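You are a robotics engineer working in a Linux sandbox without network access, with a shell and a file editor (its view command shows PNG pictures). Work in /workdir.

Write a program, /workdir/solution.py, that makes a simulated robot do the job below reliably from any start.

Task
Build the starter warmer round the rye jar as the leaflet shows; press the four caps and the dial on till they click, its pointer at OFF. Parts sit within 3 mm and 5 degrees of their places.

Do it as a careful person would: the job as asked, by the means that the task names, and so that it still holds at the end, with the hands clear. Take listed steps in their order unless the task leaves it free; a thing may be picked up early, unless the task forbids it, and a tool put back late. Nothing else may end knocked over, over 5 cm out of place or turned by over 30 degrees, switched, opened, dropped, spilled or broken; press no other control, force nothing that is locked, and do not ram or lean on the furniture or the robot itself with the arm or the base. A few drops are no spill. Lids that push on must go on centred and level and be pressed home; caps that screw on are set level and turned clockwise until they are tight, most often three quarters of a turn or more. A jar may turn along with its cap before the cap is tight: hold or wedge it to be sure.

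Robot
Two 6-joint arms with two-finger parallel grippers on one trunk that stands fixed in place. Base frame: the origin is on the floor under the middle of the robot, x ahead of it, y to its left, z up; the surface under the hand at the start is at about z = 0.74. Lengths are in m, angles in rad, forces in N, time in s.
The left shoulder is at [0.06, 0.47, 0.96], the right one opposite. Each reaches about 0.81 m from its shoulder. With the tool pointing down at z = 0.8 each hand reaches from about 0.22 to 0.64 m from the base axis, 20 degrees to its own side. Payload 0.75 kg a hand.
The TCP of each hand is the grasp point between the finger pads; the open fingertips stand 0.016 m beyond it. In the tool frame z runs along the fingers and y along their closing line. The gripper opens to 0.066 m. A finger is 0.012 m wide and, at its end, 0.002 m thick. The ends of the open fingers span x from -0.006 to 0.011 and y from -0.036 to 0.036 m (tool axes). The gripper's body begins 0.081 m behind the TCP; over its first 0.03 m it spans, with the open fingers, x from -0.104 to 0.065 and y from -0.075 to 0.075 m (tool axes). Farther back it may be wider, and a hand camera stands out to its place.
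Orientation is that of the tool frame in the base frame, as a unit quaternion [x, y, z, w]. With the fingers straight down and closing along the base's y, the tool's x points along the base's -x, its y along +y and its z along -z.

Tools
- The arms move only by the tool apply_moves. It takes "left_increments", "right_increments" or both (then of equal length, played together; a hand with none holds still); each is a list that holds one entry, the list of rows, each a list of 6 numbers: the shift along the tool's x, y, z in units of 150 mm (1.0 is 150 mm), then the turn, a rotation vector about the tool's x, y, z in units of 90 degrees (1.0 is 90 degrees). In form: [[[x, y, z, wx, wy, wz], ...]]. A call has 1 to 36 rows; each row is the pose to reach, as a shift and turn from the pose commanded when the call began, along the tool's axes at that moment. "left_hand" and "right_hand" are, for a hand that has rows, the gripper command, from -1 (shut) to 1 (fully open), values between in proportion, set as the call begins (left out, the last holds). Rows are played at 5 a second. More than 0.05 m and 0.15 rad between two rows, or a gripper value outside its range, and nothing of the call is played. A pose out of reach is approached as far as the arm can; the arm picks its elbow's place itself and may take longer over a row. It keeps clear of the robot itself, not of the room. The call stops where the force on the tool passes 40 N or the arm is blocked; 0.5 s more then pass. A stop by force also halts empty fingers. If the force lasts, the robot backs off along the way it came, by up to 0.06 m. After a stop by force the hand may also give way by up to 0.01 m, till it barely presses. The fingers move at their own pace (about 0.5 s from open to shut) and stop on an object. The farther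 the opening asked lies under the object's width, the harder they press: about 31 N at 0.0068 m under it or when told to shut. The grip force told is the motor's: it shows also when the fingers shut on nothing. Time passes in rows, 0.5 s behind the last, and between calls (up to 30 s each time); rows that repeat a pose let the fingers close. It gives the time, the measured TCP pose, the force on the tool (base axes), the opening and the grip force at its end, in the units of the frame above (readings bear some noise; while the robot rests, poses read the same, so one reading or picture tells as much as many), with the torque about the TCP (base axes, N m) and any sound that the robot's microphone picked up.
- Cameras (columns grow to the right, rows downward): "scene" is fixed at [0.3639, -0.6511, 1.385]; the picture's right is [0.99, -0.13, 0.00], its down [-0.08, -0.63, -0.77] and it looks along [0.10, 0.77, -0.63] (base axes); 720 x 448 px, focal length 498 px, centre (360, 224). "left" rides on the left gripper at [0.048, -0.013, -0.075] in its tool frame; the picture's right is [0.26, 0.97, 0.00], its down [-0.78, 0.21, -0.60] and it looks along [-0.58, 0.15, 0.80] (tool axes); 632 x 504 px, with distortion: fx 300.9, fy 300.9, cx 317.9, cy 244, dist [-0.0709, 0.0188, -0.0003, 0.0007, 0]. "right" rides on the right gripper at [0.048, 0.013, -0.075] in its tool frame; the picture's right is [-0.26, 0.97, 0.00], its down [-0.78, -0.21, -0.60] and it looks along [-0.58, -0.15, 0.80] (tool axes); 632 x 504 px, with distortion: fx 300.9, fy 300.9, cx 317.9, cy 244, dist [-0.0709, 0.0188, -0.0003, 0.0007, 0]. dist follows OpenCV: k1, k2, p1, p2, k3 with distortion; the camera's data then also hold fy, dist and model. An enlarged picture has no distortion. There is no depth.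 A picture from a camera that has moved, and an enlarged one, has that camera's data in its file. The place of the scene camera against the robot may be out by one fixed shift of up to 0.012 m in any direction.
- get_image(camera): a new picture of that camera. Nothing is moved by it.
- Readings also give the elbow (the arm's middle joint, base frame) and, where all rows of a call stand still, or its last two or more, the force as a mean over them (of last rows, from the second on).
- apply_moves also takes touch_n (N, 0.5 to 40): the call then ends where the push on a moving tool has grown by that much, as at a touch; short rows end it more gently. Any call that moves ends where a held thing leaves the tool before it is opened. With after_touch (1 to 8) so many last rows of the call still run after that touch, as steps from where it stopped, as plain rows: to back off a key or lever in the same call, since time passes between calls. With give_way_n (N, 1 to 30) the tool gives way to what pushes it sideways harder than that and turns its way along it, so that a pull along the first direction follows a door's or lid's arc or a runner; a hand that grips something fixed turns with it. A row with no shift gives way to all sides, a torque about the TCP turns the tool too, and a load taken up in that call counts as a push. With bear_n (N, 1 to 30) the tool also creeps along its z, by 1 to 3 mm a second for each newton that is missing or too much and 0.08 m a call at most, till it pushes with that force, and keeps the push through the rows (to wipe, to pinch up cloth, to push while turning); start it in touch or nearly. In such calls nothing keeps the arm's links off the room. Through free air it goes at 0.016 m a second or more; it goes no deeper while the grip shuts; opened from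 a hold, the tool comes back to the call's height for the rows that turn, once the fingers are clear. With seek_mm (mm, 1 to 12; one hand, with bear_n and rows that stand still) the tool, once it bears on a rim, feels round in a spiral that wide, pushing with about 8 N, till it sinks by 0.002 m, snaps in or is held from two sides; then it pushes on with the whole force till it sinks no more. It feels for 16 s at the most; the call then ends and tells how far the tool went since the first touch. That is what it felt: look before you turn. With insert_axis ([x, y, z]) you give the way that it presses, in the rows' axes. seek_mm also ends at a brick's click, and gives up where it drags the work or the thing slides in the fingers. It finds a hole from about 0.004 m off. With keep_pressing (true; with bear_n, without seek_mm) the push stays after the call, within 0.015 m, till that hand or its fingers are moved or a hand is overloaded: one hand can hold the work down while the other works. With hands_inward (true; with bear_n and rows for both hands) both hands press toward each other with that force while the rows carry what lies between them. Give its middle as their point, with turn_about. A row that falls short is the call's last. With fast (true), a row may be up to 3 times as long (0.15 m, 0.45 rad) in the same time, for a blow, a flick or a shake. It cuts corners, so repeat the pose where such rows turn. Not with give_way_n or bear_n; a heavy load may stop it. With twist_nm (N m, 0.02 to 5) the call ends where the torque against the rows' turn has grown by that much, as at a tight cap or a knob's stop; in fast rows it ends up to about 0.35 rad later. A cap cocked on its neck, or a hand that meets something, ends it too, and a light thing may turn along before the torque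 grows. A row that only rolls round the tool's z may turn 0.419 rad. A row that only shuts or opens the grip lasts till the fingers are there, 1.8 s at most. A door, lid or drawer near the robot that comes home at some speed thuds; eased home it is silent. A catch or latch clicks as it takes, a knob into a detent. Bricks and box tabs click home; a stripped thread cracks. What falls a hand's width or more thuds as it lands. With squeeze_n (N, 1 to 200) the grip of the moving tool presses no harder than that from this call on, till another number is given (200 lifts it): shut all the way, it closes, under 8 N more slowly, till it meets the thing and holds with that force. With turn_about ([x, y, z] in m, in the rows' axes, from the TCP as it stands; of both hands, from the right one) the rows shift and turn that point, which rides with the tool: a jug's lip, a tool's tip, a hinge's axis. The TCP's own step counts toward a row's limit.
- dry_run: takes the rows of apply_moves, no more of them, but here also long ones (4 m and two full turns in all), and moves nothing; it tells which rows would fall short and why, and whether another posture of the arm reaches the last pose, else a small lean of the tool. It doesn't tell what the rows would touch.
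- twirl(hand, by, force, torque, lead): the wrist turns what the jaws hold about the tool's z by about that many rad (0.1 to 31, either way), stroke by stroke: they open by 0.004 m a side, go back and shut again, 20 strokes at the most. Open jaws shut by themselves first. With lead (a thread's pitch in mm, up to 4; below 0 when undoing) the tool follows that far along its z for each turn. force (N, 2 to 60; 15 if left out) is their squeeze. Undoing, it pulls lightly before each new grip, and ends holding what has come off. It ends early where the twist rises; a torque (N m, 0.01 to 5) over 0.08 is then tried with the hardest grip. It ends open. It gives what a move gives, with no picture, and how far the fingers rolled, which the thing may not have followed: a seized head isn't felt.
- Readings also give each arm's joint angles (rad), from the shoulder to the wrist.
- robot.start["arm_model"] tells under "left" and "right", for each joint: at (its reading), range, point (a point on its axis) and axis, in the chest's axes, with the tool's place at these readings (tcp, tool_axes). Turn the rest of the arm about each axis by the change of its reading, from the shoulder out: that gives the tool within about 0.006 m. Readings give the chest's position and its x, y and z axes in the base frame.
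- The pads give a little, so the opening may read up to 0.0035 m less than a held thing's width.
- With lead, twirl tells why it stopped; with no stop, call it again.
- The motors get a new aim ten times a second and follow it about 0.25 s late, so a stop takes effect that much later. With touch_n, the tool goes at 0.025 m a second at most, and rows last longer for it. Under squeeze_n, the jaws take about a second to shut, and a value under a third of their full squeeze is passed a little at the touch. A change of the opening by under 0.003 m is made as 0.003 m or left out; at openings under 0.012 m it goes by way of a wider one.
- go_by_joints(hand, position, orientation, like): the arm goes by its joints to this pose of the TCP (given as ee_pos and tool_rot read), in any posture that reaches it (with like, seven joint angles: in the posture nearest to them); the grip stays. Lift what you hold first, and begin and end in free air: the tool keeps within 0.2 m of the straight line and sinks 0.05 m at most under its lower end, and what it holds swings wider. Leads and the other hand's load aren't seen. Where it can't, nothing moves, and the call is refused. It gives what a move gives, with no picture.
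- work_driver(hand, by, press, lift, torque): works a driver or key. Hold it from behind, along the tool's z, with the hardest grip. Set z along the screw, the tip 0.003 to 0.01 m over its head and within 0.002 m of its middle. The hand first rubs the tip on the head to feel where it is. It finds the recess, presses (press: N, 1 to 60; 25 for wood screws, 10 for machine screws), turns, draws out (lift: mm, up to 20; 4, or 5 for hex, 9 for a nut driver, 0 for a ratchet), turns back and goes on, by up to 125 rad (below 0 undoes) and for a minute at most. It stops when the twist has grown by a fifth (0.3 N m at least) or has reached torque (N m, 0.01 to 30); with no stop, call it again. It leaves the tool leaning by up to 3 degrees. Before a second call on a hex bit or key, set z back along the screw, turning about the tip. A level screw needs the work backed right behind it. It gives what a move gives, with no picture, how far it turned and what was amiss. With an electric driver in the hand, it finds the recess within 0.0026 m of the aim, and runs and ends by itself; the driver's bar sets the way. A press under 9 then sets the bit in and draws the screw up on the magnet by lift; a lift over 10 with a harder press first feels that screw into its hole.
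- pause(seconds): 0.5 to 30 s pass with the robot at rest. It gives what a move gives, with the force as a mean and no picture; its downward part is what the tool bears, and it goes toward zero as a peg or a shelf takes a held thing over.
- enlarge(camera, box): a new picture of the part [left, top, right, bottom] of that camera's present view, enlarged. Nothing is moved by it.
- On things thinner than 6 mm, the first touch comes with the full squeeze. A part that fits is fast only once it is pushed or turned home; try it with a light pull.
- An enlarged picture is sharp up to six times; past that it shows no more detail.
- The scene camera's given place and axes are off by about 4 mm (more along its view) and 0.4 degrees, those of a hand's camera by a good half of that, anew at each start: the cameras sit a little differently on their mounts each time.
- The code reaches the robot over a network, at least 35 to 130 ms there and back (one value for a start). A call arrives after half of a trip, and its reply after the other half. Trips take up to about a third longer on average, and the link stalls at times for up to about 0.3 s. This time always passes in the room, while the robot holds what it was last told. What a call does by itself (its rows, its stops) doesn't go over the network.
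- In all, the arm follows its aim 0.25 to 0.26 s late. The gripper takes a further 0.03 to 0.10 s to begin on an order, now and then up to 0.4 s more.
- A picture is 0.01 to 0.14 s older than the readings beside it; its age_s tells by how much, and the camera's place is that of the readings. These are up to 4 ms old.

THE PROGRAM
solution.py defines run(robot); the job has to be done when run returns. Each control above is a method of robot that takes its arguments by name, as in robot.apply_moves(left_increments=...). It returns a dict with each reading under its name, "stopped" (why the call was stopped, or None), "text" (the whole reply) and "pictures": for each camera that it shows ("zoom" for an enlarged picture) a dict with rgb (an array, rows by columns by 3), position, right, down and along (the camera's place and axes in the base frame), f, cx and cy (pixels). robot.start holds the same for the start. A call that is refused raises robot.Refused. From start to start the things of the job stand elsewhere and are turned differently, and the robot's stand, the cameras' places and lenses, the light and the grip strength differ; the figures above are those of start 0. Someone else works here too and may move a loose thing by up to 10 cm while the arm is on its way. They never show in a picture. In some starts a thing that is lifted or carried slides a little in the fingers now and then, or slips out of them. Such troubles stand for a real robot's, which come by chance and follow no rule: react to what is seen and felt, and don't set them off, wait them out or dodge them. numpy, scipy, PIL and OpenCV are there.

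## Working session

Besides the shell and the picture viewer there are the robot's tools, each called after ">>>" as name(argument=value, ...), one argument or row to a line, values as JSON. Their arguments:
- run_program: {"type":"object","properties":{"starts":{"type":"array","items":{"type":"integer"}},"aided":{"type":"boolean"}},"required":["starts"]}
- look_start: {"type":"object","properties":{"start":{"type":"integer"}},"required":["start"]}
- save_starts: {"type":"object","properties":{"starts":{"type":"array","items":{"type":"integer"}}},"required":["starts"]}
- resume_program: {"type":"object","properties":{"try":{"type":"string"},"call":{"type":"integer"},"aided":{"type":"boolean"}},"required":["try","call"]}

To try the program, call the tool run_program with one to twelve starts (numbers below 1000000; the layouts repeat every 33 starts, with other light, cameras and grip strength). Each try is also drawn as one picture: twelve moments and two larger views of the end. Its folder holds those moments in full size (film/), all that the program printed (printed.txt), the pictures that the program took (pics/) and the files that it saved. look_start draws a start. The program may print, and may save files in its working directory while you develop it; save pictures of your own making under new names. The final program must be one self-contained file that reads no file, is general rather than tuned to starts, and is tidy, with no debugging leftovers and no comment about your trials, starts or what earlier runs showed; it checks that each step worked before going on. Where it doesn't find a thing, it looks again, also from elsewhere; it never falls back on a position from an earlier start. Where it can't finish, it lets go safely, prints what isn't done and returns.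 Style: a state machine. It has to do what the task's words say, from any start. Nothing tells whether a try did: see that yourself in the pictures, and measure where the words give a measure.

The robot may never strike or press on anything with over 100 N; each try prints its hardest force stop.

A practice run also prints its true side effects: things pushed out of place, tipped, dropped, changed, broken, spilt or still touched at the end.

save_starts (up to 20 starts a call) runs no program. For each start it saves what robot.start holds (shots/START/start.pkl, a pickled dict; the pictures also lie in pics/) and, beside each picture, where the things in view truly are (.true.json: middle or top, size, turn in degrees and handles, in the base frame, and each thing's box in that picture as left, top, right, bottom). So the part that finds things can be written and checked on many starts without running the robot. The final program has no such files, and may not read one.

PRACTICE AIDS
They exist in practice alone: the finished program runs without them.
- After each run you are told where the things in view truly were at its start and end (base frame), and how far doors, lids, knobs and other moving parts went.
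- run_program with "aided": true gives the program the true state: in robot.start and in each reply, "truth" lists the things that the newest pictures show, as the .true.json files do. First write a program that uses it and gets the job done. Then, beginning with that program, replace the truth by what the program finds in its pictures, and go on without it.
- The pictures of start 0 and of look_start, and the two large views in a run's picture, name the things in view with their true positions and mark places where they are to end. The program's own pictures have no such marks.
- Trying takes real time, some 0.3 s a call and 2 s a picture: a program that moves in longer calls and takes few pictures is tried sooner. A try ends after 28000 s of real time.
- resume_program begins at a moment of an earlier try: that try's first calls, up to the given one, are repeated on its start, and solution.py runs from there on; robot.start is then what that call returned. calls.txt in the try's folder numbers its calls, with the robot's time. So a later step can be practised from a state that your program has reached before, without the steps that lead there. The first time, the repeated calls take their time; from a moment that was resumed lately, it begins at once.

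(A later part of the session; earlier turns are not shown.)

```bash
cd /workdir && cat src/a_head.py src/b_arm.py
```

```text
"""Builds the starter warmer round the rye jar, in the leaflet's order.

Lengths are in metres and angles in radians. A pose is a 4 x 4 matrix in the robot's base frame.
"""
import itertools
import re
from contextlib import suppress
from dataclasses import dataclass
from functools import lru_cache, partial

import cv2
import numpy as np
from scipy.optimize import least_squares
from scipy.spatial import ConvexHull
from scipy.spatial.transform import Rotation

cv2.setNumThreads(1)

MM = 0.001
DEG = np.pi / 180
UP = np.array([0.0, 0.0, 1.0])
TABLE = 0.74


class Setback(Exception):
    """A step did not work; the state machine decides whether to try it again."""


class Lost(Setback):
    """A thing is not where it was taken to be."""

    def __init__(self, thing, how):
        super().__init__(f"the {thing.name} {how}")
        self.thing = thing


# ---------------------------------------------------------------- poses

def rot(vector):
    return cv2.Rodrigues(np.asarray(vector, float))[0]


def rotvec(matrix):
    return Rotation.from_matrix(matrix).as_rotvec()


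def pose(turn=np.eye(3), place=(0, 0, 0)):
    result = np.eye(4)
    result[:3, :3], result[:3, 3] = turn, place
    return result


def flat(x=0.0, y=0.0, z=0.0, yaw=0.0):
    return pose(rot([0, 0, yaw]), (x, y, z))


def inverse(frame):
    return pose(frame[:3, :3].T, -frame[:3, :3].T @ frame[:3, 3])


def twist(six):
    return pose(rot(six[3:]), six[:3])


def untwist(frame):
    return np.r_[frame[:3, 3], rotvec(frame[:3, :3])]


def carry(frame, points):
    return np.asarray(points) @ frame[:3, :3].T + frame[:3, 3]


def raised(frame, height):
    return flat(z=height) @ frame


def yaw_of(frame):
    return np.arctan2(frame[1, 0] - frame[0, 1], frame[0, 0] + frame[1, 1])


def level(frame, z=None):
    """A pose without its lean, at its own height or another."""
    return flat(*frame[:2, 3], frame[2, 3] if z is None else z, yaw_of(frame))


def lean_of(frame):
    return np.arccos(np.clip(frame[2, 2], -1, 1))


def wrap(angle, period=2 * np.pi):
    return (angle + period / 2) % period - period / 2


def unit(vectors):
    return vectors / (np.linalg.norm(vectors, axis=-1, keepdims=True) + 1e-12)


def apart(a, b):
    """Distance between two poses, seen from above."""
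    return np.linalg.norm(a[:2, 3] - b[:2, 3])


def pointing_down(place, yaw, tilt=0.0):
    """Tool pose whose camera faces along yaw; tilt swings the fingers that way too."""
    return pose(rot([0, 0, yaw]) @ np.diag([-1.0, 1.0, -1.0]) @ rot([0, -tilt, 0]), place)


# ---------------------------------------------------------------- solids

class Solid:
    """A convex body that can stand in the way of the hand or of a line of sight."""

    def __init__(self, corners):
        self.corners = np.asarray(corners, float)
        self.planes = np.unique(ConvexHull(self.corners).equations.round(7), axis=0)

    def at(self, frame):
        moved = object.__new__(Solid)
        normals = self.planes[:, :3] @ frame[:3, :3].T
        moved.corners = carry(frame, self.corners)
        moved.planes = np.c_[normals, self.planes[:, 3] - normals @ frame[:3, 3]]
        return moved

    def gap(self, points):
        """How far each point lies outside, at the least."""
        return (points @ self.planes[:, :3].T + self.planes[:, 3]).max(-1)

    def skin(self, spacing=0.008):
        """Points over its surface."""
        triangles = self.corners[ConvexHull(self.corners).simplices]
        count = int(np.linalg.norm(np.ptp(self.corners, axis=0)) / spacing) + 1
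        shares = np.array([(a, b, count - a - b) for a in range(count + 1) for b in range(count + 1 - a)]) / count
        points = (shares @ triangles).reshape(-1, 3)
        return np.vstack([self.corners, points[np.unique((points / spacing).round(), axis=0, return_index=True)[1]]])

    def hides(self, eye, points, margin):
        normals, start = self.planes[:, :3], self.planes[:, :3] @ eye + self.planes[:, 3] - margin
        rate = (points - eye) @ normals.T
        cross = -start / np.where(abs(rate) < 1e-12, 1e-12, rate)
        enter = np.where(rate < 0, cross, 0).max(-1)
        leave = np.where(rate >= 0, cross, 1).min(-1)
        return np.maximum(enter, 0) < np.minimum(leave, 1)


class Shape:
    """A convex body as a camera sees it against its background."""

    def __init__(self, corners):
        hull = ConvexHull(corners)
        pairs = np.array([(face, other, *np.delete(hull.simplices[face], k)) for face, others in enumerate(hull.neighbors)
                          for k, other in enumerate(others) if other > face])
        self.planes, self.ends, self.middle = hull.equations[pairs[:, :2]], corners[pairs[:, 2:]], corners.mean(0)

    def silhouette(self, eye, spacing=0.002, graze=0.0):
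        """Rows of point and tangent along the rim, with the body on the left, less the faces that the eye grazes."""
        facing = self.planes @ np.r_[eye, 1] > graze
        ends = self.ends[facing[:, 0] != facing[:, 1]]
        backward = (np.cross(ends[:, 1] - ends[:, 0], self.middle - ends[:, 0]) * (eye - ends[:, 0])).sum(1) < 0
        ends[backward] = ends[backward, ::-1]
        return np.vstack([np.zeros((0, 6))] + [segment(a, b, max(1, round(np.linalg.norm(b - a) / spacing))) for a, b in ends])


def block(x0, x1, y0, y1, z0, z1):
    return Solid([(x, y, z) for x in (x0, x1) for y in (y0, y1) for z in (z0, z1)])


def slab(half_x, half_y, z0, z1):
    return block(-half_x, half_x, -half_y, half_y, z0, z1)


def lathe(*profile, facets=48):
    """The corners of a round body, from pairs of radius and height."""
    return np.vstack([arc(radius, z, facets)[:, :3] for radius, z in profile])


def drum(radius, z0, z1):
    return Solid(lathe((radius, z0), (radius, z1), facets=16))


def segment(start, end, count):
    """Rows of point and tangent along a line."""
    start, end = np.array(start, float), np.array(end, float)
    shares = (np.arange(count)[:, None] + 0.5) / count
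    return np.c_[start + shares * (end - start), np.tile(unit(end - start), (count, 1))]


def rectangle(x0, x1, y0, y1, z, trim, spacing):
    """Rows along the sides of a level rectangle without its corners, anticlockwise from above."""
    sides = (((x0 + trim, y0), (x1 - trim, y0)), ((x1, y0 + trim), (x1, y1 - trim)),
             ((x1 - trim, y1), (x0 + trim, y1)), ((x0, y1 - trim), (x0, y0 + trim)))
    return np.vstack([segment((*a, z), (*b, z), max(2, round(np.hypot(*np.subtract(a, b)) / spacing)))
                      for a, b in sides])


def square(half, z, trim, spacing, x=0.0, y=0.0):
    return rectangle(x - half, x + half, y - half, y + half, z, trim, spacing)


def arc(radius, z, count=48, x=0.0, y=0.0):
    """Rows round a level circle, anticlockwise from above."""
    turns = 2 * np.pi * (np.arange(count) + 0.5) / count
    cos, sin = np.cos(turns), np.sin(turns)
    return np.c_[x + radius * cos, y + radius * sin, np.full(count, z), -sin, cos, np.zeros(count)]


# ---------------------------------------------------------------- arms

UPPER_ARM = np.array([0.05955, 0.0, 0.3])
FOREARM = 0.3
HAND = 0.1998
FINGERTIP = 0.016
WIDEST = 0.066
LOWEST_JOINTS = np.array([-2.9, -1.6, 0.45, -2.6, 0.3, -2.9])
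HIGHEST_JOINTS = np.array([2.9, 1.212, 2.9, 2.6, 2.1, 2.9])
ROW_SHIFT, ROW_TURN, MOST_ROWS = 0.045, 0.14, 36
STIFFNESS = np.array([43, 265, 227, 78, 37, 10])  # of the joints, in N m per radian
FRICTION = 2.5  # the upward force, in newtons, that a hand reads as it sinks freely
TOUCH = 5.0  # the rise in force, in newtons, that tells of a touch
ERRORS = np.array([0.012] * 3 + [0.05] * 3 + [0.002] * 3 + [0.004] * 3 + [0.003, 0.003, 0.0015, 0.005, 0.005])
PAD = np.array([(x, 0, z) for z in np.linspace(-0.016, FINGERTIP, 33) for x in np.linspace(-0.002, 0.009, 12)])


def finger(sign, opening):
    """One finger in the tool frame, as rings of (z, x from, x to, thickness)."""
    rings = ((FINGERTIP, -0.003, 0.009, 0.002), (-0.016, -0.007, 0.018, 0.012), (-0.052, -0.013, 0.03, 0.02),
             (-0.081, -0.016, 0.03, 0.024))
    return np.array([(x, sign * (opening / 2 + y), z) for z, x0, x1, thick in rings for x in (x0, x1)
                     for y in (0, thick)])


@lru_cache(maxsize=None)
def hand_balls(opening):
    """The fingers, the gripper's body, its camera and the wrist as balls (x, y, z, radius) in the tool frame."""
    fingers = []
    for sign in (-1, 1):
        rings = finger(sign, opening).reshape(-1, 4, 3)
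        rings = np.concatenate([rings, (rings[:, :2] + rings[:, 2:]) / 2], 1)
        fingers += [near + share * (far - near) for near, far in zip(rings, rings[1:]) for share in np.arange(5) / 5]
    body = [(x, y, -0.089) for x in np.linspace(-0.04, 0.04, 7) for y in np.linspace(-0.069, 0.069, 11)]
    bracket = [(x, y, -0.095) for x in np.linspace(-0.098, -0.055, 4) for y in np.linspace(-0.026, 0.026, 5)]
    camera = [(x, y, z) for x, z in ((0.042, -0.074), (0.059, -0.084), (0.059, -0.1), (0.059, -0.116))
              for y in np.linspace(-0.026, 0.026, 5)]
    wrist = [(x, y, z) for z in np.linspace(-0.125, -0.225, 6) for x in (-0.025, 0.025) for y in (-0.025, 0.025)]
    return np.vstack([balls(np.vstack(fingers), 0), balls(body + bracket + camera, 0.011), balls(wrist, 0.025)])


def balls(centres, radius):
    return np.c_[centres, np.full(len(centres), radius)]


class Arm:
    """One arm: its kinematics with the encoder errors taken out, and moves that allow for its friction."""

    def __init__(self, robot, name):
        self.robot, self.name = robot, name
        self.side = side = 1 if name == "left" else -1
        self.shoulder = np.array([0.06, 0.47 * side, 0.96])
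        self.axes = np.array([[0, 0, -side], [0, 1, 0], [0, 1, 0], [0, 0, -side], [0, 1, 0], [0, 0, -side]], float)
        self.links = np.array([self.shoulder, (0, 0, 0), UPPER_ARM, (0, 0, FOREARM), (0, 0, 0), (0, 0, 0)])
        lens = [[0.2561 * side, 0.9666, 0], [-0.7757, 0.2055 * side, -0.5966], [-0.5768, 0.1528 * side, 0.8025]]
        self.drawn_mount = pose(rot(rotvec(np.transpose(lens))), (0.0478, -0.0128 * side, -0.0747))
        self.correct(np.zeros(len(ERRORS)))
        # A joint starts to move once its aim leads its reading by more than this band.
        self.band = np.array([[-1.8, -28, -4, 3 * side - 1.5, -8, -2.5], [1.8, 6, 10, 3 * side + 1.5, 0, 2.5]]) / 1000
        self.load = None  # what it holds
        self.hold = self.first_hold = None  # the tool's pose in that thing's frame, now and as it was gripped
        self.mishaps = []  # the tool's poses at which something went wrong
        self.clicked = False  # whether the last sound was of something snapping home
        self.wood = WOOD  # how this arm's camera shows the table
        self.read(robot.start)
        self.aim = self.joints  # what the joints were last told

    def correct(self, errors):
        """Takes on estimates of the encoder offsets and of how the camera and the shoulder are seated."""
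        self.errors, self.offsets = errors, errors[:6]
        self.mount = self.drawn_mount @ twist(errors[6:12])
        self.root = flat(*self.shoulder) @ twist(np.r_[errors[12:], 0]) @ flat(*-self.shoulder)

    def chain(self, joints):
        frame, frames = np.eye(4), []
        for axis, link, angle in zip(self.axes, self.links, joints):
            frame = frame @ pose(rot(axis * angle), link)
            frames.append(frame)
        return np.array(frames), frame @ flat(z=HAND)

    def forward(self, joints):
        return self.chain(joints)[1]

    def jacobian(self, joints):
        frames, tool = self.chain(joints)
        axes = np.einsum("nij,nj->ni", frames[:, :3, :3], self.axes)
        return np.r_[np.cross(axes, tool[:3, 3] - frames[:, :3, 3]).T, axes.T]

    def solve(self, tool):
        """The joint readings that put the tool truly at this pose, or None where it is out of reach."""
        tool = inverse(self.root) @ tool
        wrist = tool[:3, 3] - HAND * tool[:3, 2] - self.shoulder
        upper, crook = np.linalg.norm(UPPER_ARM), np.arctan2(UPPER_ARM[0], UPPER_ARM[2])
        cosine = (wrist @ wrist - upper ** 2 - FOREARM ** 2) / (2 * upper * FOREARM)
        if abs(cosine) > 1:
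            return None
        bend, bearing = np.arccos(cosine), np.arctan2(wrist[1], wrist[0])
        lift = np.arctan2(np.hypot(*wrist[:2]), wrist[2]) - np.arctan2(FOREARM * np.sin(bend), upper + FOREARM * cosine)
        rest = (rot([0, 0, bearing]) @ rot([0, lift + bend, 0])).T @ tool[:3, :3]
        joints = np.array([-self.side * bearing, lift - crook, bend + crook,
                           -self.side * np.arctan2(rest[1, 2], rest[0, 2]), np.arccos(np.clip(rest[2, 2], -1, 1)),
                           -self.side * np.arctan2(rest[2, 1], -rest[2, 0])]) - self.offsets
        return joints if (joints > LOWEST_JOINTS).all() and (joints < HIGHEST_JOINTS).all() else None

    def drawn_in(self, tool, most=0.3):
        """Joint readings for the nearest pose toward the shoulder that is within reach, or None."""
        inward = unit(self.shoulder[:2] - tool[:2, 3])
        for distance in np.arange(0, most, 0.004):
            joints = self.solve(flat(*inward * distance) @ tool)
            if joints is not None:
                return joints

    def bulk(self, joints, hand):
        """Where the hand's balls, and those of the forearm, lie at these readings."""
        frames, tool = self.chain(joints + self.offsets)
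        forearm = np.linspace(frames[2, :3, 3], frames[3, :3, 3], 12)
        return np.vstack([balls(carry(self.root @ tool, hand[:, :3]), hand[:, 3]), balls(carry(self.root, forearm), 0.04)])

    def read(self, reply):
        """Takes in a reply. The joint angles are coarse, so the finer tool pose corrects them."""
        coarse = np.delete(reply[self.name + "_joint angles"], 2)
        tool, slope = self.forward(coarse), self.jacobian(coarse)
        turn = Rotation.from_quat(reply[self.name + "_tool_rot"]).as_matrix()
        miss = np.r_[reply[self.name + "_ee_pos"] - tool[:3, 3], rotvec(turn @ tool[:3, :3].T)]
        noise = np.diag([0.1] * 3 + [0.7] * 3) ** 2 / 0.6 ** 2
        self.joints = coarse + slope.T @ np.linalg.solve(slope @ slope.T + noise, miss)
        self.opening = reply[self.name + "_opening"]
        self.force = np.array(reply[self.name + "_wrist_force"])

    def tool_at(self, joints):
        return self.root @ self.forward(joints + self.offsets)

    @property
    def tool(self):
        return self.tool_at(self.joints)

    def bearing(self, place):
        return np.arctan2(place[1] - self.shoulder[1], place[0] - self.shoulder[0])

    def play(self, aims, opening=None, touching=False, **options):
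        """Plays rows given as joint aims. In free air, the joints that slid tell where the aim truly lies."""
        start, before = self.aim, self.joints
        origin = inverse(self.forward(start))
        units = np.array([0.15] * 3 + [np.pi / 2] * 3)
        options[self.name + "_increments"] = [[(untwist(origin @ self.forward(aim)) / units).tolist() for aim in aims]]
        if opening is not None:
            options[self.name + "_hand"] = float(np.clip(2 * opening / WIDEST - 1, -1, 1))
        reply = self.robot.apply_moves(**options)
        self.read(reply)
        for sound in re.findall(r"\b(snap|click|pop)", " ".join(re.findall("heard.*", reply["text"]))):
            self.clicked = sound != "pop"
        self.aim = self.joints if reply["stopped"] else aims[-1]
        if "out of reach" in reply["text"]:
            self.aim = self.joints + np.clip(self.aim - self.joints, *self.band)
        if not touching:
            lead = self.aim - self.joints
            last_leg = np.sign(aims[-1] - ([start] + list(aims))[-min(len(aims) + 1, 6)])
            slid = ((self.joints - before) * last_leg > 0.01) & (not reply["stopped"])
            self.aim = self.aim + 0.6 * (np.where(slid, self.edge(last_leg), np.clip(lead, *self.band)) - lead)
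        return reply

    def edge(self, way):
        """The leads at which the joints are about to move, each one way (1), the other (-1) or not at all (0)."""
        return self.band.mean(0) + way * (self.band[1] - self.band[0]) / 2

    def aims_along(self, path):
        """Joint aims that make the readings follow a path, with each joint's dead band taken up."""
        aims, previous, lead = [], self.joints, np.clip(self.aim - self.joints, *self.band)
        for joints in path:
            share = np.clip((joints - previous) / 0.001, -1, 1)
            share = np.where(abs(share) < 0.3, 0, share)
            lead = lead + abs(share) * (self.edge(np.sign(share)) - lead)
            aims.append(joints + lead)
            previous = joints
        return aims

    def fastest_rise(self, joints):
        """How far the shoulder may rise in a row: stretched far, above all with a heavy load, it stalls when hurried."""
        reach = np.linalg.norm(self.forward(joints)[:2, 3] - self.shoulder[:2])
        return np.interp(reach + 0.08 * bool(self.load and self.load.heavy), (0.68, 0.72, 0.78), (ROW_TURN, 0.04, 0.01))

    def drive(self, aims, rest=0, **options):
        """Plays joint aims, cut into rows and calls of lawful size; a stop ends it and is left to the caller."""
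        rows, previous = [], self.aim
        for aim in aims:
            steps = np.array([self.jacobian(joints) @ (aim - previous) for joints in np.linspace(previous, aim, 4)])
            count = int(max((np.linalg.norm(steps.reshape(-1, 2, 3), axis=2) / [ROW_SHIFT, ROW_TURN]).max(),
                            (previous[1] - aim[1]) / self.fastest_rise(previous))) + 1
            rows += [previous + (aim - previous) * (k + 1) / count for k in range(count)]
            previous = aim
        rows += rows[-1:] * rest
        for first in range(0, len(rows), MOST_ROWS):
            reply = self.play(rows[first:first + MOST_ROWS], **options)
            if reply["stopped"]:
                break
        return reply

    def line(self, start, goal, stride=0.035):
        """Joint readings along a straight line between two tool poses, or None where it leaves the reach."""
        shift, turn = goal[:3, 3] - start[:3, 3], rotvec(goal[:3, :3] @ start[:3, :3].T)
        count = int(max(np.linalg.norm(shift) / stride, np.linalg.norm(turn) / 0.12)) + 1
        path = [self.solve(pose(rot(turn * k / count) @ start[:3, :3], start[:3, 3] + shift * k / count))
                for k in range(1, count + 1)]
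        if any(joints is None for joints in path) or (abs(np.diff(path, axis=0)) > 1).any():
            return None
        return path

    def shift(self, goal, stride=0.035, **options):
        """Takes the tool along a straight line."""
        path = self.line(self.tool, goal, stride)
        if path is None or abs(path[0] - self.joints).max() > 1:
            raise Setback(f"the {self.name} arm cannot reach {goal[:3, 3].round(3)}")
        self.pursue(path, **options)

    def pursue(self, path, **options):
        """Goes along a path of joint readings on which nothing should stop it."""
        stopped = self.drive(self.aims_along(path), **options)["stopped"]
        if stopped:
            raise Setback(f"the {self.name} arm was stopped: {stopped}")

    def glide(self, goal, point, gate=0.0, step=0.002):
        """Eases a point of the tool down to its goal, steering it sideways; it lingers at the gate's height till in line.

        Returns how far it ends over the goal: it stops higher where it bears on something.
        """
        lead = np.clip(self.aim - self.joints, *self.band)
        unloaded, behind, waits = max(self.force[2], FRICTION), 0.0, 0
        miss = carry(self.tool, point) - carry(goal, point)
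        while miss[2] > 0.0005 and behind < 0.009 and self.force[2] < unloaded + TOUCH:
            inside = miss[2] < gate - 0.006
            pace = 0.5 if gate and abs(miss[2] - gate) < 0.003 else 1 + (inside and miss[2] > 0.01)
            down = min(step * pace, miss[2] + 0.0005)
            if 0 < miss[2] - gate < 2 * step and np.hypot(*miss[:2]) > 0.0007 and waits < 6:
                down, waits = 0.0003, waits + 1
            here, lower = self.solve(raised(goal, miss[2])), self.solve(raised(goal, miss[2] - down))
            if here is None or lower is None:
                raise Setback(f"the {self.name} arm cannot reach {goal[:3, 3].round(3)}")
            slope = self.jacobian(self.joints + self.offsets)
            slope = slope[:3] + np.cross(slope[3:].T, self.tool[:3, :3] @ point).T
            move = lower - here
            steering = (0.05 if inside else 0.5) * np.linalg.solve(slope[:2, [0, 4]], np.clip(-miss[:2], -0.004, 0.004))
            move[[0, 4]] += steering
            down -= max(slope[2, [0, 4]] @ steering, 0.0)
            way = np.sign(move) * (abs(move) > 0.0004)
            taken_up = np.where(way * (self.edge(0.6 * way) - lead) > 0, self.edge(0.6 * way) - lead, 0)
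            lead = lead + taken_up
            stopped = self.drive([self.aim + taken_up + move], touching=True)["stopped"]
            self.check_hold()
            before, miss = miss, carry(self.tool, point) - carry(goal, point)
            behind = np.inf if stopped else max(0.0, 0.8 * behind + down - (before[2] - miss[2]))
            self.robot.note("glide", miss * 1e3, self.force)
        return miss[2]

    def bear(self, *forces):
        """Presses straight down with each of some forces in turn, till something clicks."""
        anchor, levers = self.joints, -self.jacobian(self.joints + self.offsets)[2]
        for force in forces:
            aim = anchor + self.edge(np.clip(force * levers, -1, 1)) + force * levers / STIFFNESS
            stopped = self.drive(np.linspace(self.aim, aim, 4)[1:], touching=True)["stopped"]
            self.robot.note("bear", force, self.force, (self.tool[:3, 3] - self.tool_at(anchor)[:3, 3]) * 1e3)
            if stopped or self.clicked:
                break

    def seek(self, width):
        """Bears down lightly and feels round till the held part sinks into its place, or is held from two sides.

        Where that ends without a stop, the aim is unknown; a further touch sets it back to the readings.
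        """
        down = (-self.tool[2, :3]).tolist()
        if not self.play([self.aim], touching=True, bear_n=8, seek_mm=width / MM, insert_axis=down)["stopped"]:
            levers = -self.jacobian(self.joints + self.offsets)[2]
            self.aim = self.joints + self.edge(np.clip(8 * levers, -1, 1)) + 8 * levers / STIFFNESS
            self.play([self.aim + 8 * levers / STIFFNESS], touching=True, touch_n=1)
        self.grip(None)

    def grip(self, opening):
        """Opens or shuts the fingers, or leaves them, while the joints rest in the middle of their dead bands."""
        self.drive([self.joints + self.edge(0)], rest=3, opening=opening, touching=True)

    def has_hold(self):
        """Whether its load is still between the fingers."""
        return self.opening > max(self.load.width - 0.006, 0.0007)

    def check_hold(self):
        if self.load and not self.has_hold():
            raise Setback(f"the {self.load.name} is no longer between the fingers")

    def looking(self, eye, target, yaw):
        """Tool pose that shows the target above the fingers, from a camera at eye that faces along yaw."""
        sight = self.mount[:3, :3] @ unit(np.array([0.0, -0.42, 1.0]))
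        level, wanted = pointing_down((0, 0, 0), yaw)[:3, :3], unit(np.subtract(target, eye))
        axis = np.cross(level @ sight, wanted)
        turn = rot(unit(axis) * np.arctan2(np.linalg.norm(axis), wanted @ level @ sight)) @ level
        return pose(turn, eye - turn @ self.mount[:3, 3])
```

```bash
cd /workdir && cat src/c_view.py
```

```text
# ---------------------------------------------------------------- pictures

WOOD = np.array([180.0, 151.0, 114.0])
# Ranges of the logarithms of red to green, of green, and of blue to green, all against the table's wood.
COLOURS = {"wood": ((-0.07, 0.08), (-0.5, 0.5), (-0.11, 0.11)),
           "white": ((-0.28, -0.07), (0.15, 2), (0.14, 0.42)),
           "steel": ((-0.28, -0.08), (-0.3, 0.5), (0.16, 0.42)),
           "black": ((-0.3, 0.1), (-4, -0.33), (0.05, 0.5)),
           "teal": ((-4, -0.3), (-4, 0.35), (0.02, 0.45)),
           "gold": ((-0.16, 0.22), (-0.9, 1), (-4, -0.28)),
           "orange": ((0.2, 4), (-1.2, 0.5), (-4, 0.05))}
# How far from an outline its edges are sought, pass by pass.
COARSE = np.array([8, 5, 3, 2, 1.2, 1]) * MM
FINE = np.array([3, 2, 1.2, 1, 1]) * MM
SCATTER = np.random.default_rng(0).normal(0, 1.4, (12000, 6))  # the twists tried on a pose, in units of its spread


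class View:
    """A picture with the pose of its camera. Its features are per-pixel measures of colour."""

    def __init__(self, picture, arm=None):
        self.rgb = np.asarray(picture["rgb"])
        self.size = np.array(self.rgb.shape[1::-1])
        self.focal, self.centre = picture["f"], np.array([picture["cx"], picture["cy"]])
        self.distortion = picture.get("dist")
        axes = np.stack([picture["right"], picture["down"], picture["along"]], 1)
        self.told = pose(rot(rotvec(axes)), picture["position"])
        self.arm, self.features = arm, {}
        if arm:
            self.joints, self.opening = arm.joints, arm.opening
        self.place()

    def place(self):
        """Sets the camera's pose by what is now known of its arm."""
        self.frame, self.fingers = self.told, []
        if self.arm:
            self.tool = self.arm.tool_at(self.joints)
            self.frame = self.tool @ self.arm.mount
            self.fingers = [Solid(finger(sign, self.opening)).at(self.tool) for sign in (-1, 1)]
        self.eye = self.frame[:3, 3]

    def pixels(self, points):
        seen = (points - self.eye) @ self.frame[:3, :3]
        depth = np.maximum(seen[..., 2], 1e-3)
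        x, y = seen[..., 0] / depth, seen[..., 1] / depth
        if self.distortion is not None:
            k1, k2, p1, p2, k3 = self.distortion
            r2 = np.minimum(x * x + y * y, 4)
            gain = 1 + r2 * (k1 + r2 * (k2 + r2 * k3))
            x, y = x * gain + 2 * p1 * x * y + p2 * (r2 + 2 * x * x), y * gain + p1 * (r2 + 2 * y * y) + 2 * p2 * x * y
        return np.stack([x, y], -1) * self.focal + self.centre

    def shows(self, points, screens=(), margin=0.002):
        """Which points lie in the picture and behind neither a finger nor one of the screens."""
        pixels = self.pixels(points)
        shown = ((pixels > 3) & (pixels < self.size - 4)).all(-1)
        for solid in self.fingers:
            shown &= ~solid.hides(self.eye, points, margin)
        for solid in screens:
            shown &= ~solid.hides(self.eye, points, 0.001)
        return shown

    def shade(self, solids, margin):
        """The part of the picture that some solids cover, widened by so many pixels."""
        image = np.zeros(self.rgb.shape[:2], "u1")
        for solid in solids:
            ahead = solid.corners[(solid.corners - self.eye) @ self.frame[:3, 2] > 0.02]
            if len(ahead):
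                cv2.fillConvexPoly(image, cv2.convexHull(self.pixels(ahead).astype("i4")), 1)
        return cv2.dilate(image, np.ones((2 * margin + 1, 2 * margin + 1), "u1"))

    def feature(self, name):
        if name not in self.features:
            if len(self.features) > 2:
                self.features.clear()
            wood = self.arm.wood if self.arm else WOOD
            self.features[name] = colour_feature(self.rgb * (WOOD / wood).astype("f4"), name)
        return self.features[name]

    def mask(self, colour):
        """Where the picture shows one of the colours, from 0 to 1."""
        logs = np.log(cv2.GaussianBlur(self.rgb.astype("f4"), (0, 0), 0.8) + 3) - np.log(self.arm.wood + 3).astype("f4")
        logs[..., ::2] -= logs[..., 1:2]
        low, high = np.array(COLOURS[colour], "f4").T
        return np.clip(np.minimum(logs - low, high - logs).min(-1) / 0.04 + 0.5, 0, 1)


def colour_feature(rgb, name):
    red, green, blue = cv2.split(rgb)
    if name == "teal":
        return 150 * np.log((green + 25) / (red + 25))
    if name == "gold":
        return 150 * np.log((green + 25) / (blue + 25))
    if name == "glass":
        return 100 * np.log(cv2.merge([(blue + 25) ** 2 / (red + 25) ** 2, green + 25]))
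    return {"red": red, "blue": blue}[name]


def sample(image, pixels):
    pixels = np.clip(pixels, -1e4, 1e4).astype("f4")
    return cv2.remap(image, pixels[..., 0], pixels[..., 1], cv2.INTER_LINEAR, borderMode=cv2.BORDER_REPLICATE)


def nearest_edges(image, pixels, normals, sign, reach):
    """Offset along each normal to the best edge of a sign within its reach, and that edge's strength."""
    steps = np.arange(-np.ceil(reach.max()) - 2, np.ceil(reach.max()) + 2.01, 0.5)
    across = pixels[:, None] + steps[None, :, None] * normals[:, None]
    along = (normals[:, ::-1] * [-1, 1])[:, None]
    profile = sum(sample(image, across + k * along) for k in (-1.5, -0.5, 0.5, 1.5)) / 4
    slope = (profile[:, 4:] - profile[:, :-4] + profile[:, 3:-1] - profile[:, 1:-3]) / 3
    slope = slope * sign if sign else np.linalg.norm(slope, axis=-1)
    inner, steps = slope[:, 1:-1], steps[3:-3]
    share = steps / reach[:, None]
    merit = np.where((inner >= slope[:, :-2]) & (inner > slope[:, 2:]) & (abs(share) < 1.2), inner, 0) * np.exp(-0.5 * share ** 2)
    best, rows = merit.argmax(1), np.arange(len(pixels))
    before, peak, after = (slope[rows, best + k] for k in range(3))
    finer = np.clip(0.5 * (before - after) / np.minimum(before - 2 * peak + after, -1e-6), -1, 1)
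    return steps[best] + 0.5 * finer, np.where(merit.max(1) > 0, peak, 0)


def halfway(rgb, pixels, normals):
    """Offset along each normal to where the colour has changed by half; ratios of colours put an edge off that."""
    steps = np.linspace(-2.5, 2.5, 11)
    across = pixels[:, None] + steps[None, :, None] * normals[:, None]
    along = (normals[:, ::-1] * [-1, 1])[:, None]
    profile = sum(sample(rgb, across + k * along).astype(float) for k in (-1.5, -0.5, 0.5, 1.5))
    change = profile[:, -1:] - profile[:, :1]
    share = np.clip(((profile - profile[:, :1]) * change).sum(-1) / ((change ** 2).sum(-1) + 1), 0, 1)
    return 2.75 - 0.5 * share.sum(1)


# An outline is a list of (feature, sign, rows of point and tangent). With sign 1 the feature is
# higher on the tangent's left as the camera sees it, with -1 lower; with 0 it just differs.

def joined(*pieces):
    """One outline from triples of an outline, the pose at which it stands and the solids that may hide it."""
    def outline(eye):
        for piece, frame, screens in pieces:
            for name, sign, rows in piece(carry(inverse(frame), eye)):
                rows = np.c_[carry(frame, rows[:, :3]), rows[:, 3:] @ frame[:3, :3].T]
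                for solid in screens:
                    rows = rows[~solid.hides(eye, rows[:, :3], 0.001)]
                yield name, sign, rows
    return outline


def above(outline, height):
    return lambda eye: [(name, sign, rows[rows[:, 2] >= height]) for name, sign, rows in outline(eye)]


@dataclass
class Fit:
    frame: np.ndarray
    support: float  # the share of the outline in view that was found in the pictures
    count: int  # how many outline points were found
    sought: int  # and how many were in view
    information: np.ndarray


def traced(view, outline, frame, screens):
    """Yields feature, sign, points, pixels, normals and pixels a metre for each piece of an outline that a view shows."""
    for name, sign, rows in outline(carry(inverse(frame), view.eye)):
        rows = rows[view.shows(carry(frame, rows[:, :3]), screens)]
        if len(rows):
            points = carry(frame, rows[:, :3])
            pixels = view.pixels(points)
            tangents = unit(view.pixels(points + 1e-4 * rows[:, 3:] @ frame[:3, :3].T) - pixels)
            yield name, sign, rows[:, :3], pixels, tangents[:, ::-1] * [1, -1], view.focal / np.linalg.norm(points - view.eye, axis=1)


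def drift(view, frame, points):
    """How the pixels of some points of a frame move with each of its six twists."""
    seen = carry(frame, points)
    shifts = np.stack([(view.pixels(seen + 1e-5 * axis) - view.pixels(seen)) / 1e-5 for axis in frame[:3, :3].T], -1)
    return np.concatenate([shifts, np.cross(points[:, None], shifts)], -1)


def measure(view, outline, frame, reach, screens):
    """Looks for an outline's edges near where a pose puts them.

    Returns rows of the point, the edge's pixel, its normal, its strength and the reach in pixels.
    """
    found = [np.zeros((0, 9))]
    for name, sign, points, pixels, normals, scales in traced(view, outline, frame, screens):
        reaches = np.clip(reach * scales, 1.5, 40)
        offsets, strengths = nearest_edges(view.feature(name), pixels, normals, sign, reaches)
        pixels = pixels + offsets[:, None] * normals
        if name in ("teal", "gold"):
            pixels = pixels + halfway(view.rgb, pixels, normals)[:, None] * normals
        found.append(np.c_[points, pixels, normals, strengths, reaches])
    return np.vstack(found)


def fit(views, outline, guess, spread, reaches, screens=(), prior=None):
    """Moves a pose till its outline lies on the pictures' edges.

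    spread is how far the pose may lie from the prior (by default the guess), along and about its own
    axes; reaches are the search distances of the passes, in metres.
    """
    frame, prior = guess, guess if prior is None else prior
    stiffness = np.diag(1 / np.square(spread))
    for reach in reaches:
        marks = [(view, measure(view, outline, frame, reach, screens)) for view in views]
        for _ in range(4):
            information, pull, count, total = np.zeros((6, 6)), np.zeros(6), 0, 0
            for view, rows in marks:
                total += len(rows)
                rows = rows[rows[:, 7] > 1.5]
                normals, pixels = rows[:, 5:7], rows[:, 8]
                miss = ((view.pixels(carry(frame, rows[:, :3])) - rows[:, 3:5]) * normals).sum(1)
                slope = np.einsum("ni,nij->nj", normals, drift(view, frame, rows[:, :3]))
                weight = 1 / (1 + (miss / (0.3 * pixels)) ** 2) ** 2 / (0.7 + 0.15 * pixels) ** 2
                information += slope.T @ (slope * weight[:, None])
                pull += slope.T @ (weight * miss)
                count += int(((abs(miss) < 0.4 * pixels) & (rows[:, 7] > 5)).sum())
            pull += stiffness @ untwist(inverse(prior) @ frame)
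            frame = frame @ twist(-np.linalg.solve(information + stiffness, pull))
    return Fit(frame, count / max(total, 1), count, total, information)


def promising(view, outline, guess, spread, screens):
    """Yields some well distinct twists of a pose, out of very many, that put its outline on the picture's edges."""
    twists, votes, offsets = SCATTER * spread, -0.15 * (SCATTER ** 2).sum(1), []
    for name, sign, points, pixels, normals, scales in traced(view, outline, guess, screens):
        blur = max(0.0004 * scales.mean(), 0.8)
        image, across = cv2.GaussianBlur(view.feature(name), (0, 0), blur), 1.5 * blur * normals[:, None]
        moves = twists @ drift(view, guess, points).transpose(0, 2, 1)
        step = sample(image, pixels[:, None] + moves + across) - sample(image, pixels[:, None] + moves - across)
        votes += np.clip((step * sign if sign else np.linalg.norm(step, axis=-1)) / 15, 0, 1).sum(0)
        offsets.append((moves @ (normals / scales[:, None])[..., None])[::3, :, 0])
    for _ in range(5 * bool(offsets)):
        best = votes.argmax()
        yield twists[best]
        votes[np.mean(np.square(np.vstack(offsets).T - np.vstack(offsets)[:, best]), 1) < MM ** 2] = -np.inf


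def search(view, outline, guess, spread, screens=(), lift=0.0):
    """Fits an outline from a guess and, unless nearly all of it is found there, from other promising poses.

    These lie round the guess and, with a lift, round a pose that much higher too. To be taken, one has to fit clearly better.
    """
    def merit(found):
        return found.count * found.support - np.square(untwist(inverse(guess) @ found.frame) / spread).sum()

    first = best = fit([view], outline, guess, spread, FINE, screens)
    for centre in [guess] + [raised(guess, lift)] * bool(lift):
        for start in promising(view, outline, centre, spread, screens):
            if best.support > 0.9:
                return best
            found = fit([view], outline, centre @ twist(start), spread, FINE[1:], screens, prior=guess)
            if found.support > 0.5 and found.count > 1.1 * first.count + 2 and merit(found) > max(merit(best), 1.2 * merit(first) + 3):
                best = found
    return best


class Grid:
    """A level patch of the room, as a picture from above: columns along x, rows along y."""

    def __init__(self, x0, x1, y0, y1, cell):
        self.xs, self.ys, self.cell = np.arange(x0, x1, cell), np.arange(y0, y1, cell), cell

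    def points(self, z):
        x, y = np.meshgrid(self.xs, self.ys)
        return np.stack([x, y, np.full_like(x, z)], -1)

    def seen(self, view, image, z):
        """What a view's image shows at each cell at height z, and where it shows anything."""
        points = self.points(z)
        shown = view.shows(points[::3, ::3], margin=0.004).repeat(3, 0).repeat(3, 1)
        return sample(image, view.pixels(points)), shown[:len(self.ys), :len(self.xs)]

    def cells(self, points):
        return np.round((points[..., :2] - (self.xs[0], self.ys[0])) / self.cell).astype(int)

    def covered(self, solid):
        """The cells that lie under a solid."""
        mask = np.zeros((len(self.ys), len(self.xs)), "u1")
        return cv2.fillConvexPoly(mask, cv2.convexHull(self.cells(solid.corners).astype("i4")), 1) > 0

    def stencil(self, half, yaw=0.0):
        """The x and y of a square of cells, in axes turned by yaw."""
        steps = np.arange(-int(half / self.cell), int(half / self.cell) + 1) * self.cell
        x, y = np.meshgrid(steps, steps)
        return x * np.cos(yaw) + y * np.sin(yaw), y * np.cos(yaw) - x * np.sin(yaw)

    def peaks(self, score, count, distance):
        """The highest cells of a score, each at least so far from the others, as (score, row, column)."""
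        score, found = score.copy(), []
        for _ in range(count):
            row, column = np.unravel_index(score.argmax(), score.shape)
            found.append((score[row, column], row, column))
            cv2.circle(score, (int(column), int(row)), int(distance / self.cell), -1e9, -1)
        return found


def spread_over(image, stencil):
    return cv2.filter2D(image.astype("f4"), -1, stencil.astype("f4"), borderType=cv2.BORDER_CONSTANT)


def likeness(image, shown, pattern, area):
    """Normalised correlation of a pattern over its area with the shown part of an image."""
    shown = shown.astype("f4")
    image = (image - image.mean()) / (image.std() + 1e-6) * shown
    cells = spread_over(shown, area) + 1e-3
    sum_image, sum_pattern = spread_over(image, area), spread_over(shown, pattern * area)
    both = spread_over(image, pattern * area) - sum_image * sum_pattern / cells
    own = spread_over(image * image, area) - sum_image ** 2 / cells
    other = spread_over(shown, pattern ** 2 * area) - sum_pattern ** 2 / cells
    return np.where(cells > 0.6 * area.sum(), both / np.sqrt(np.maximum(own * other, 1)), 0)
```

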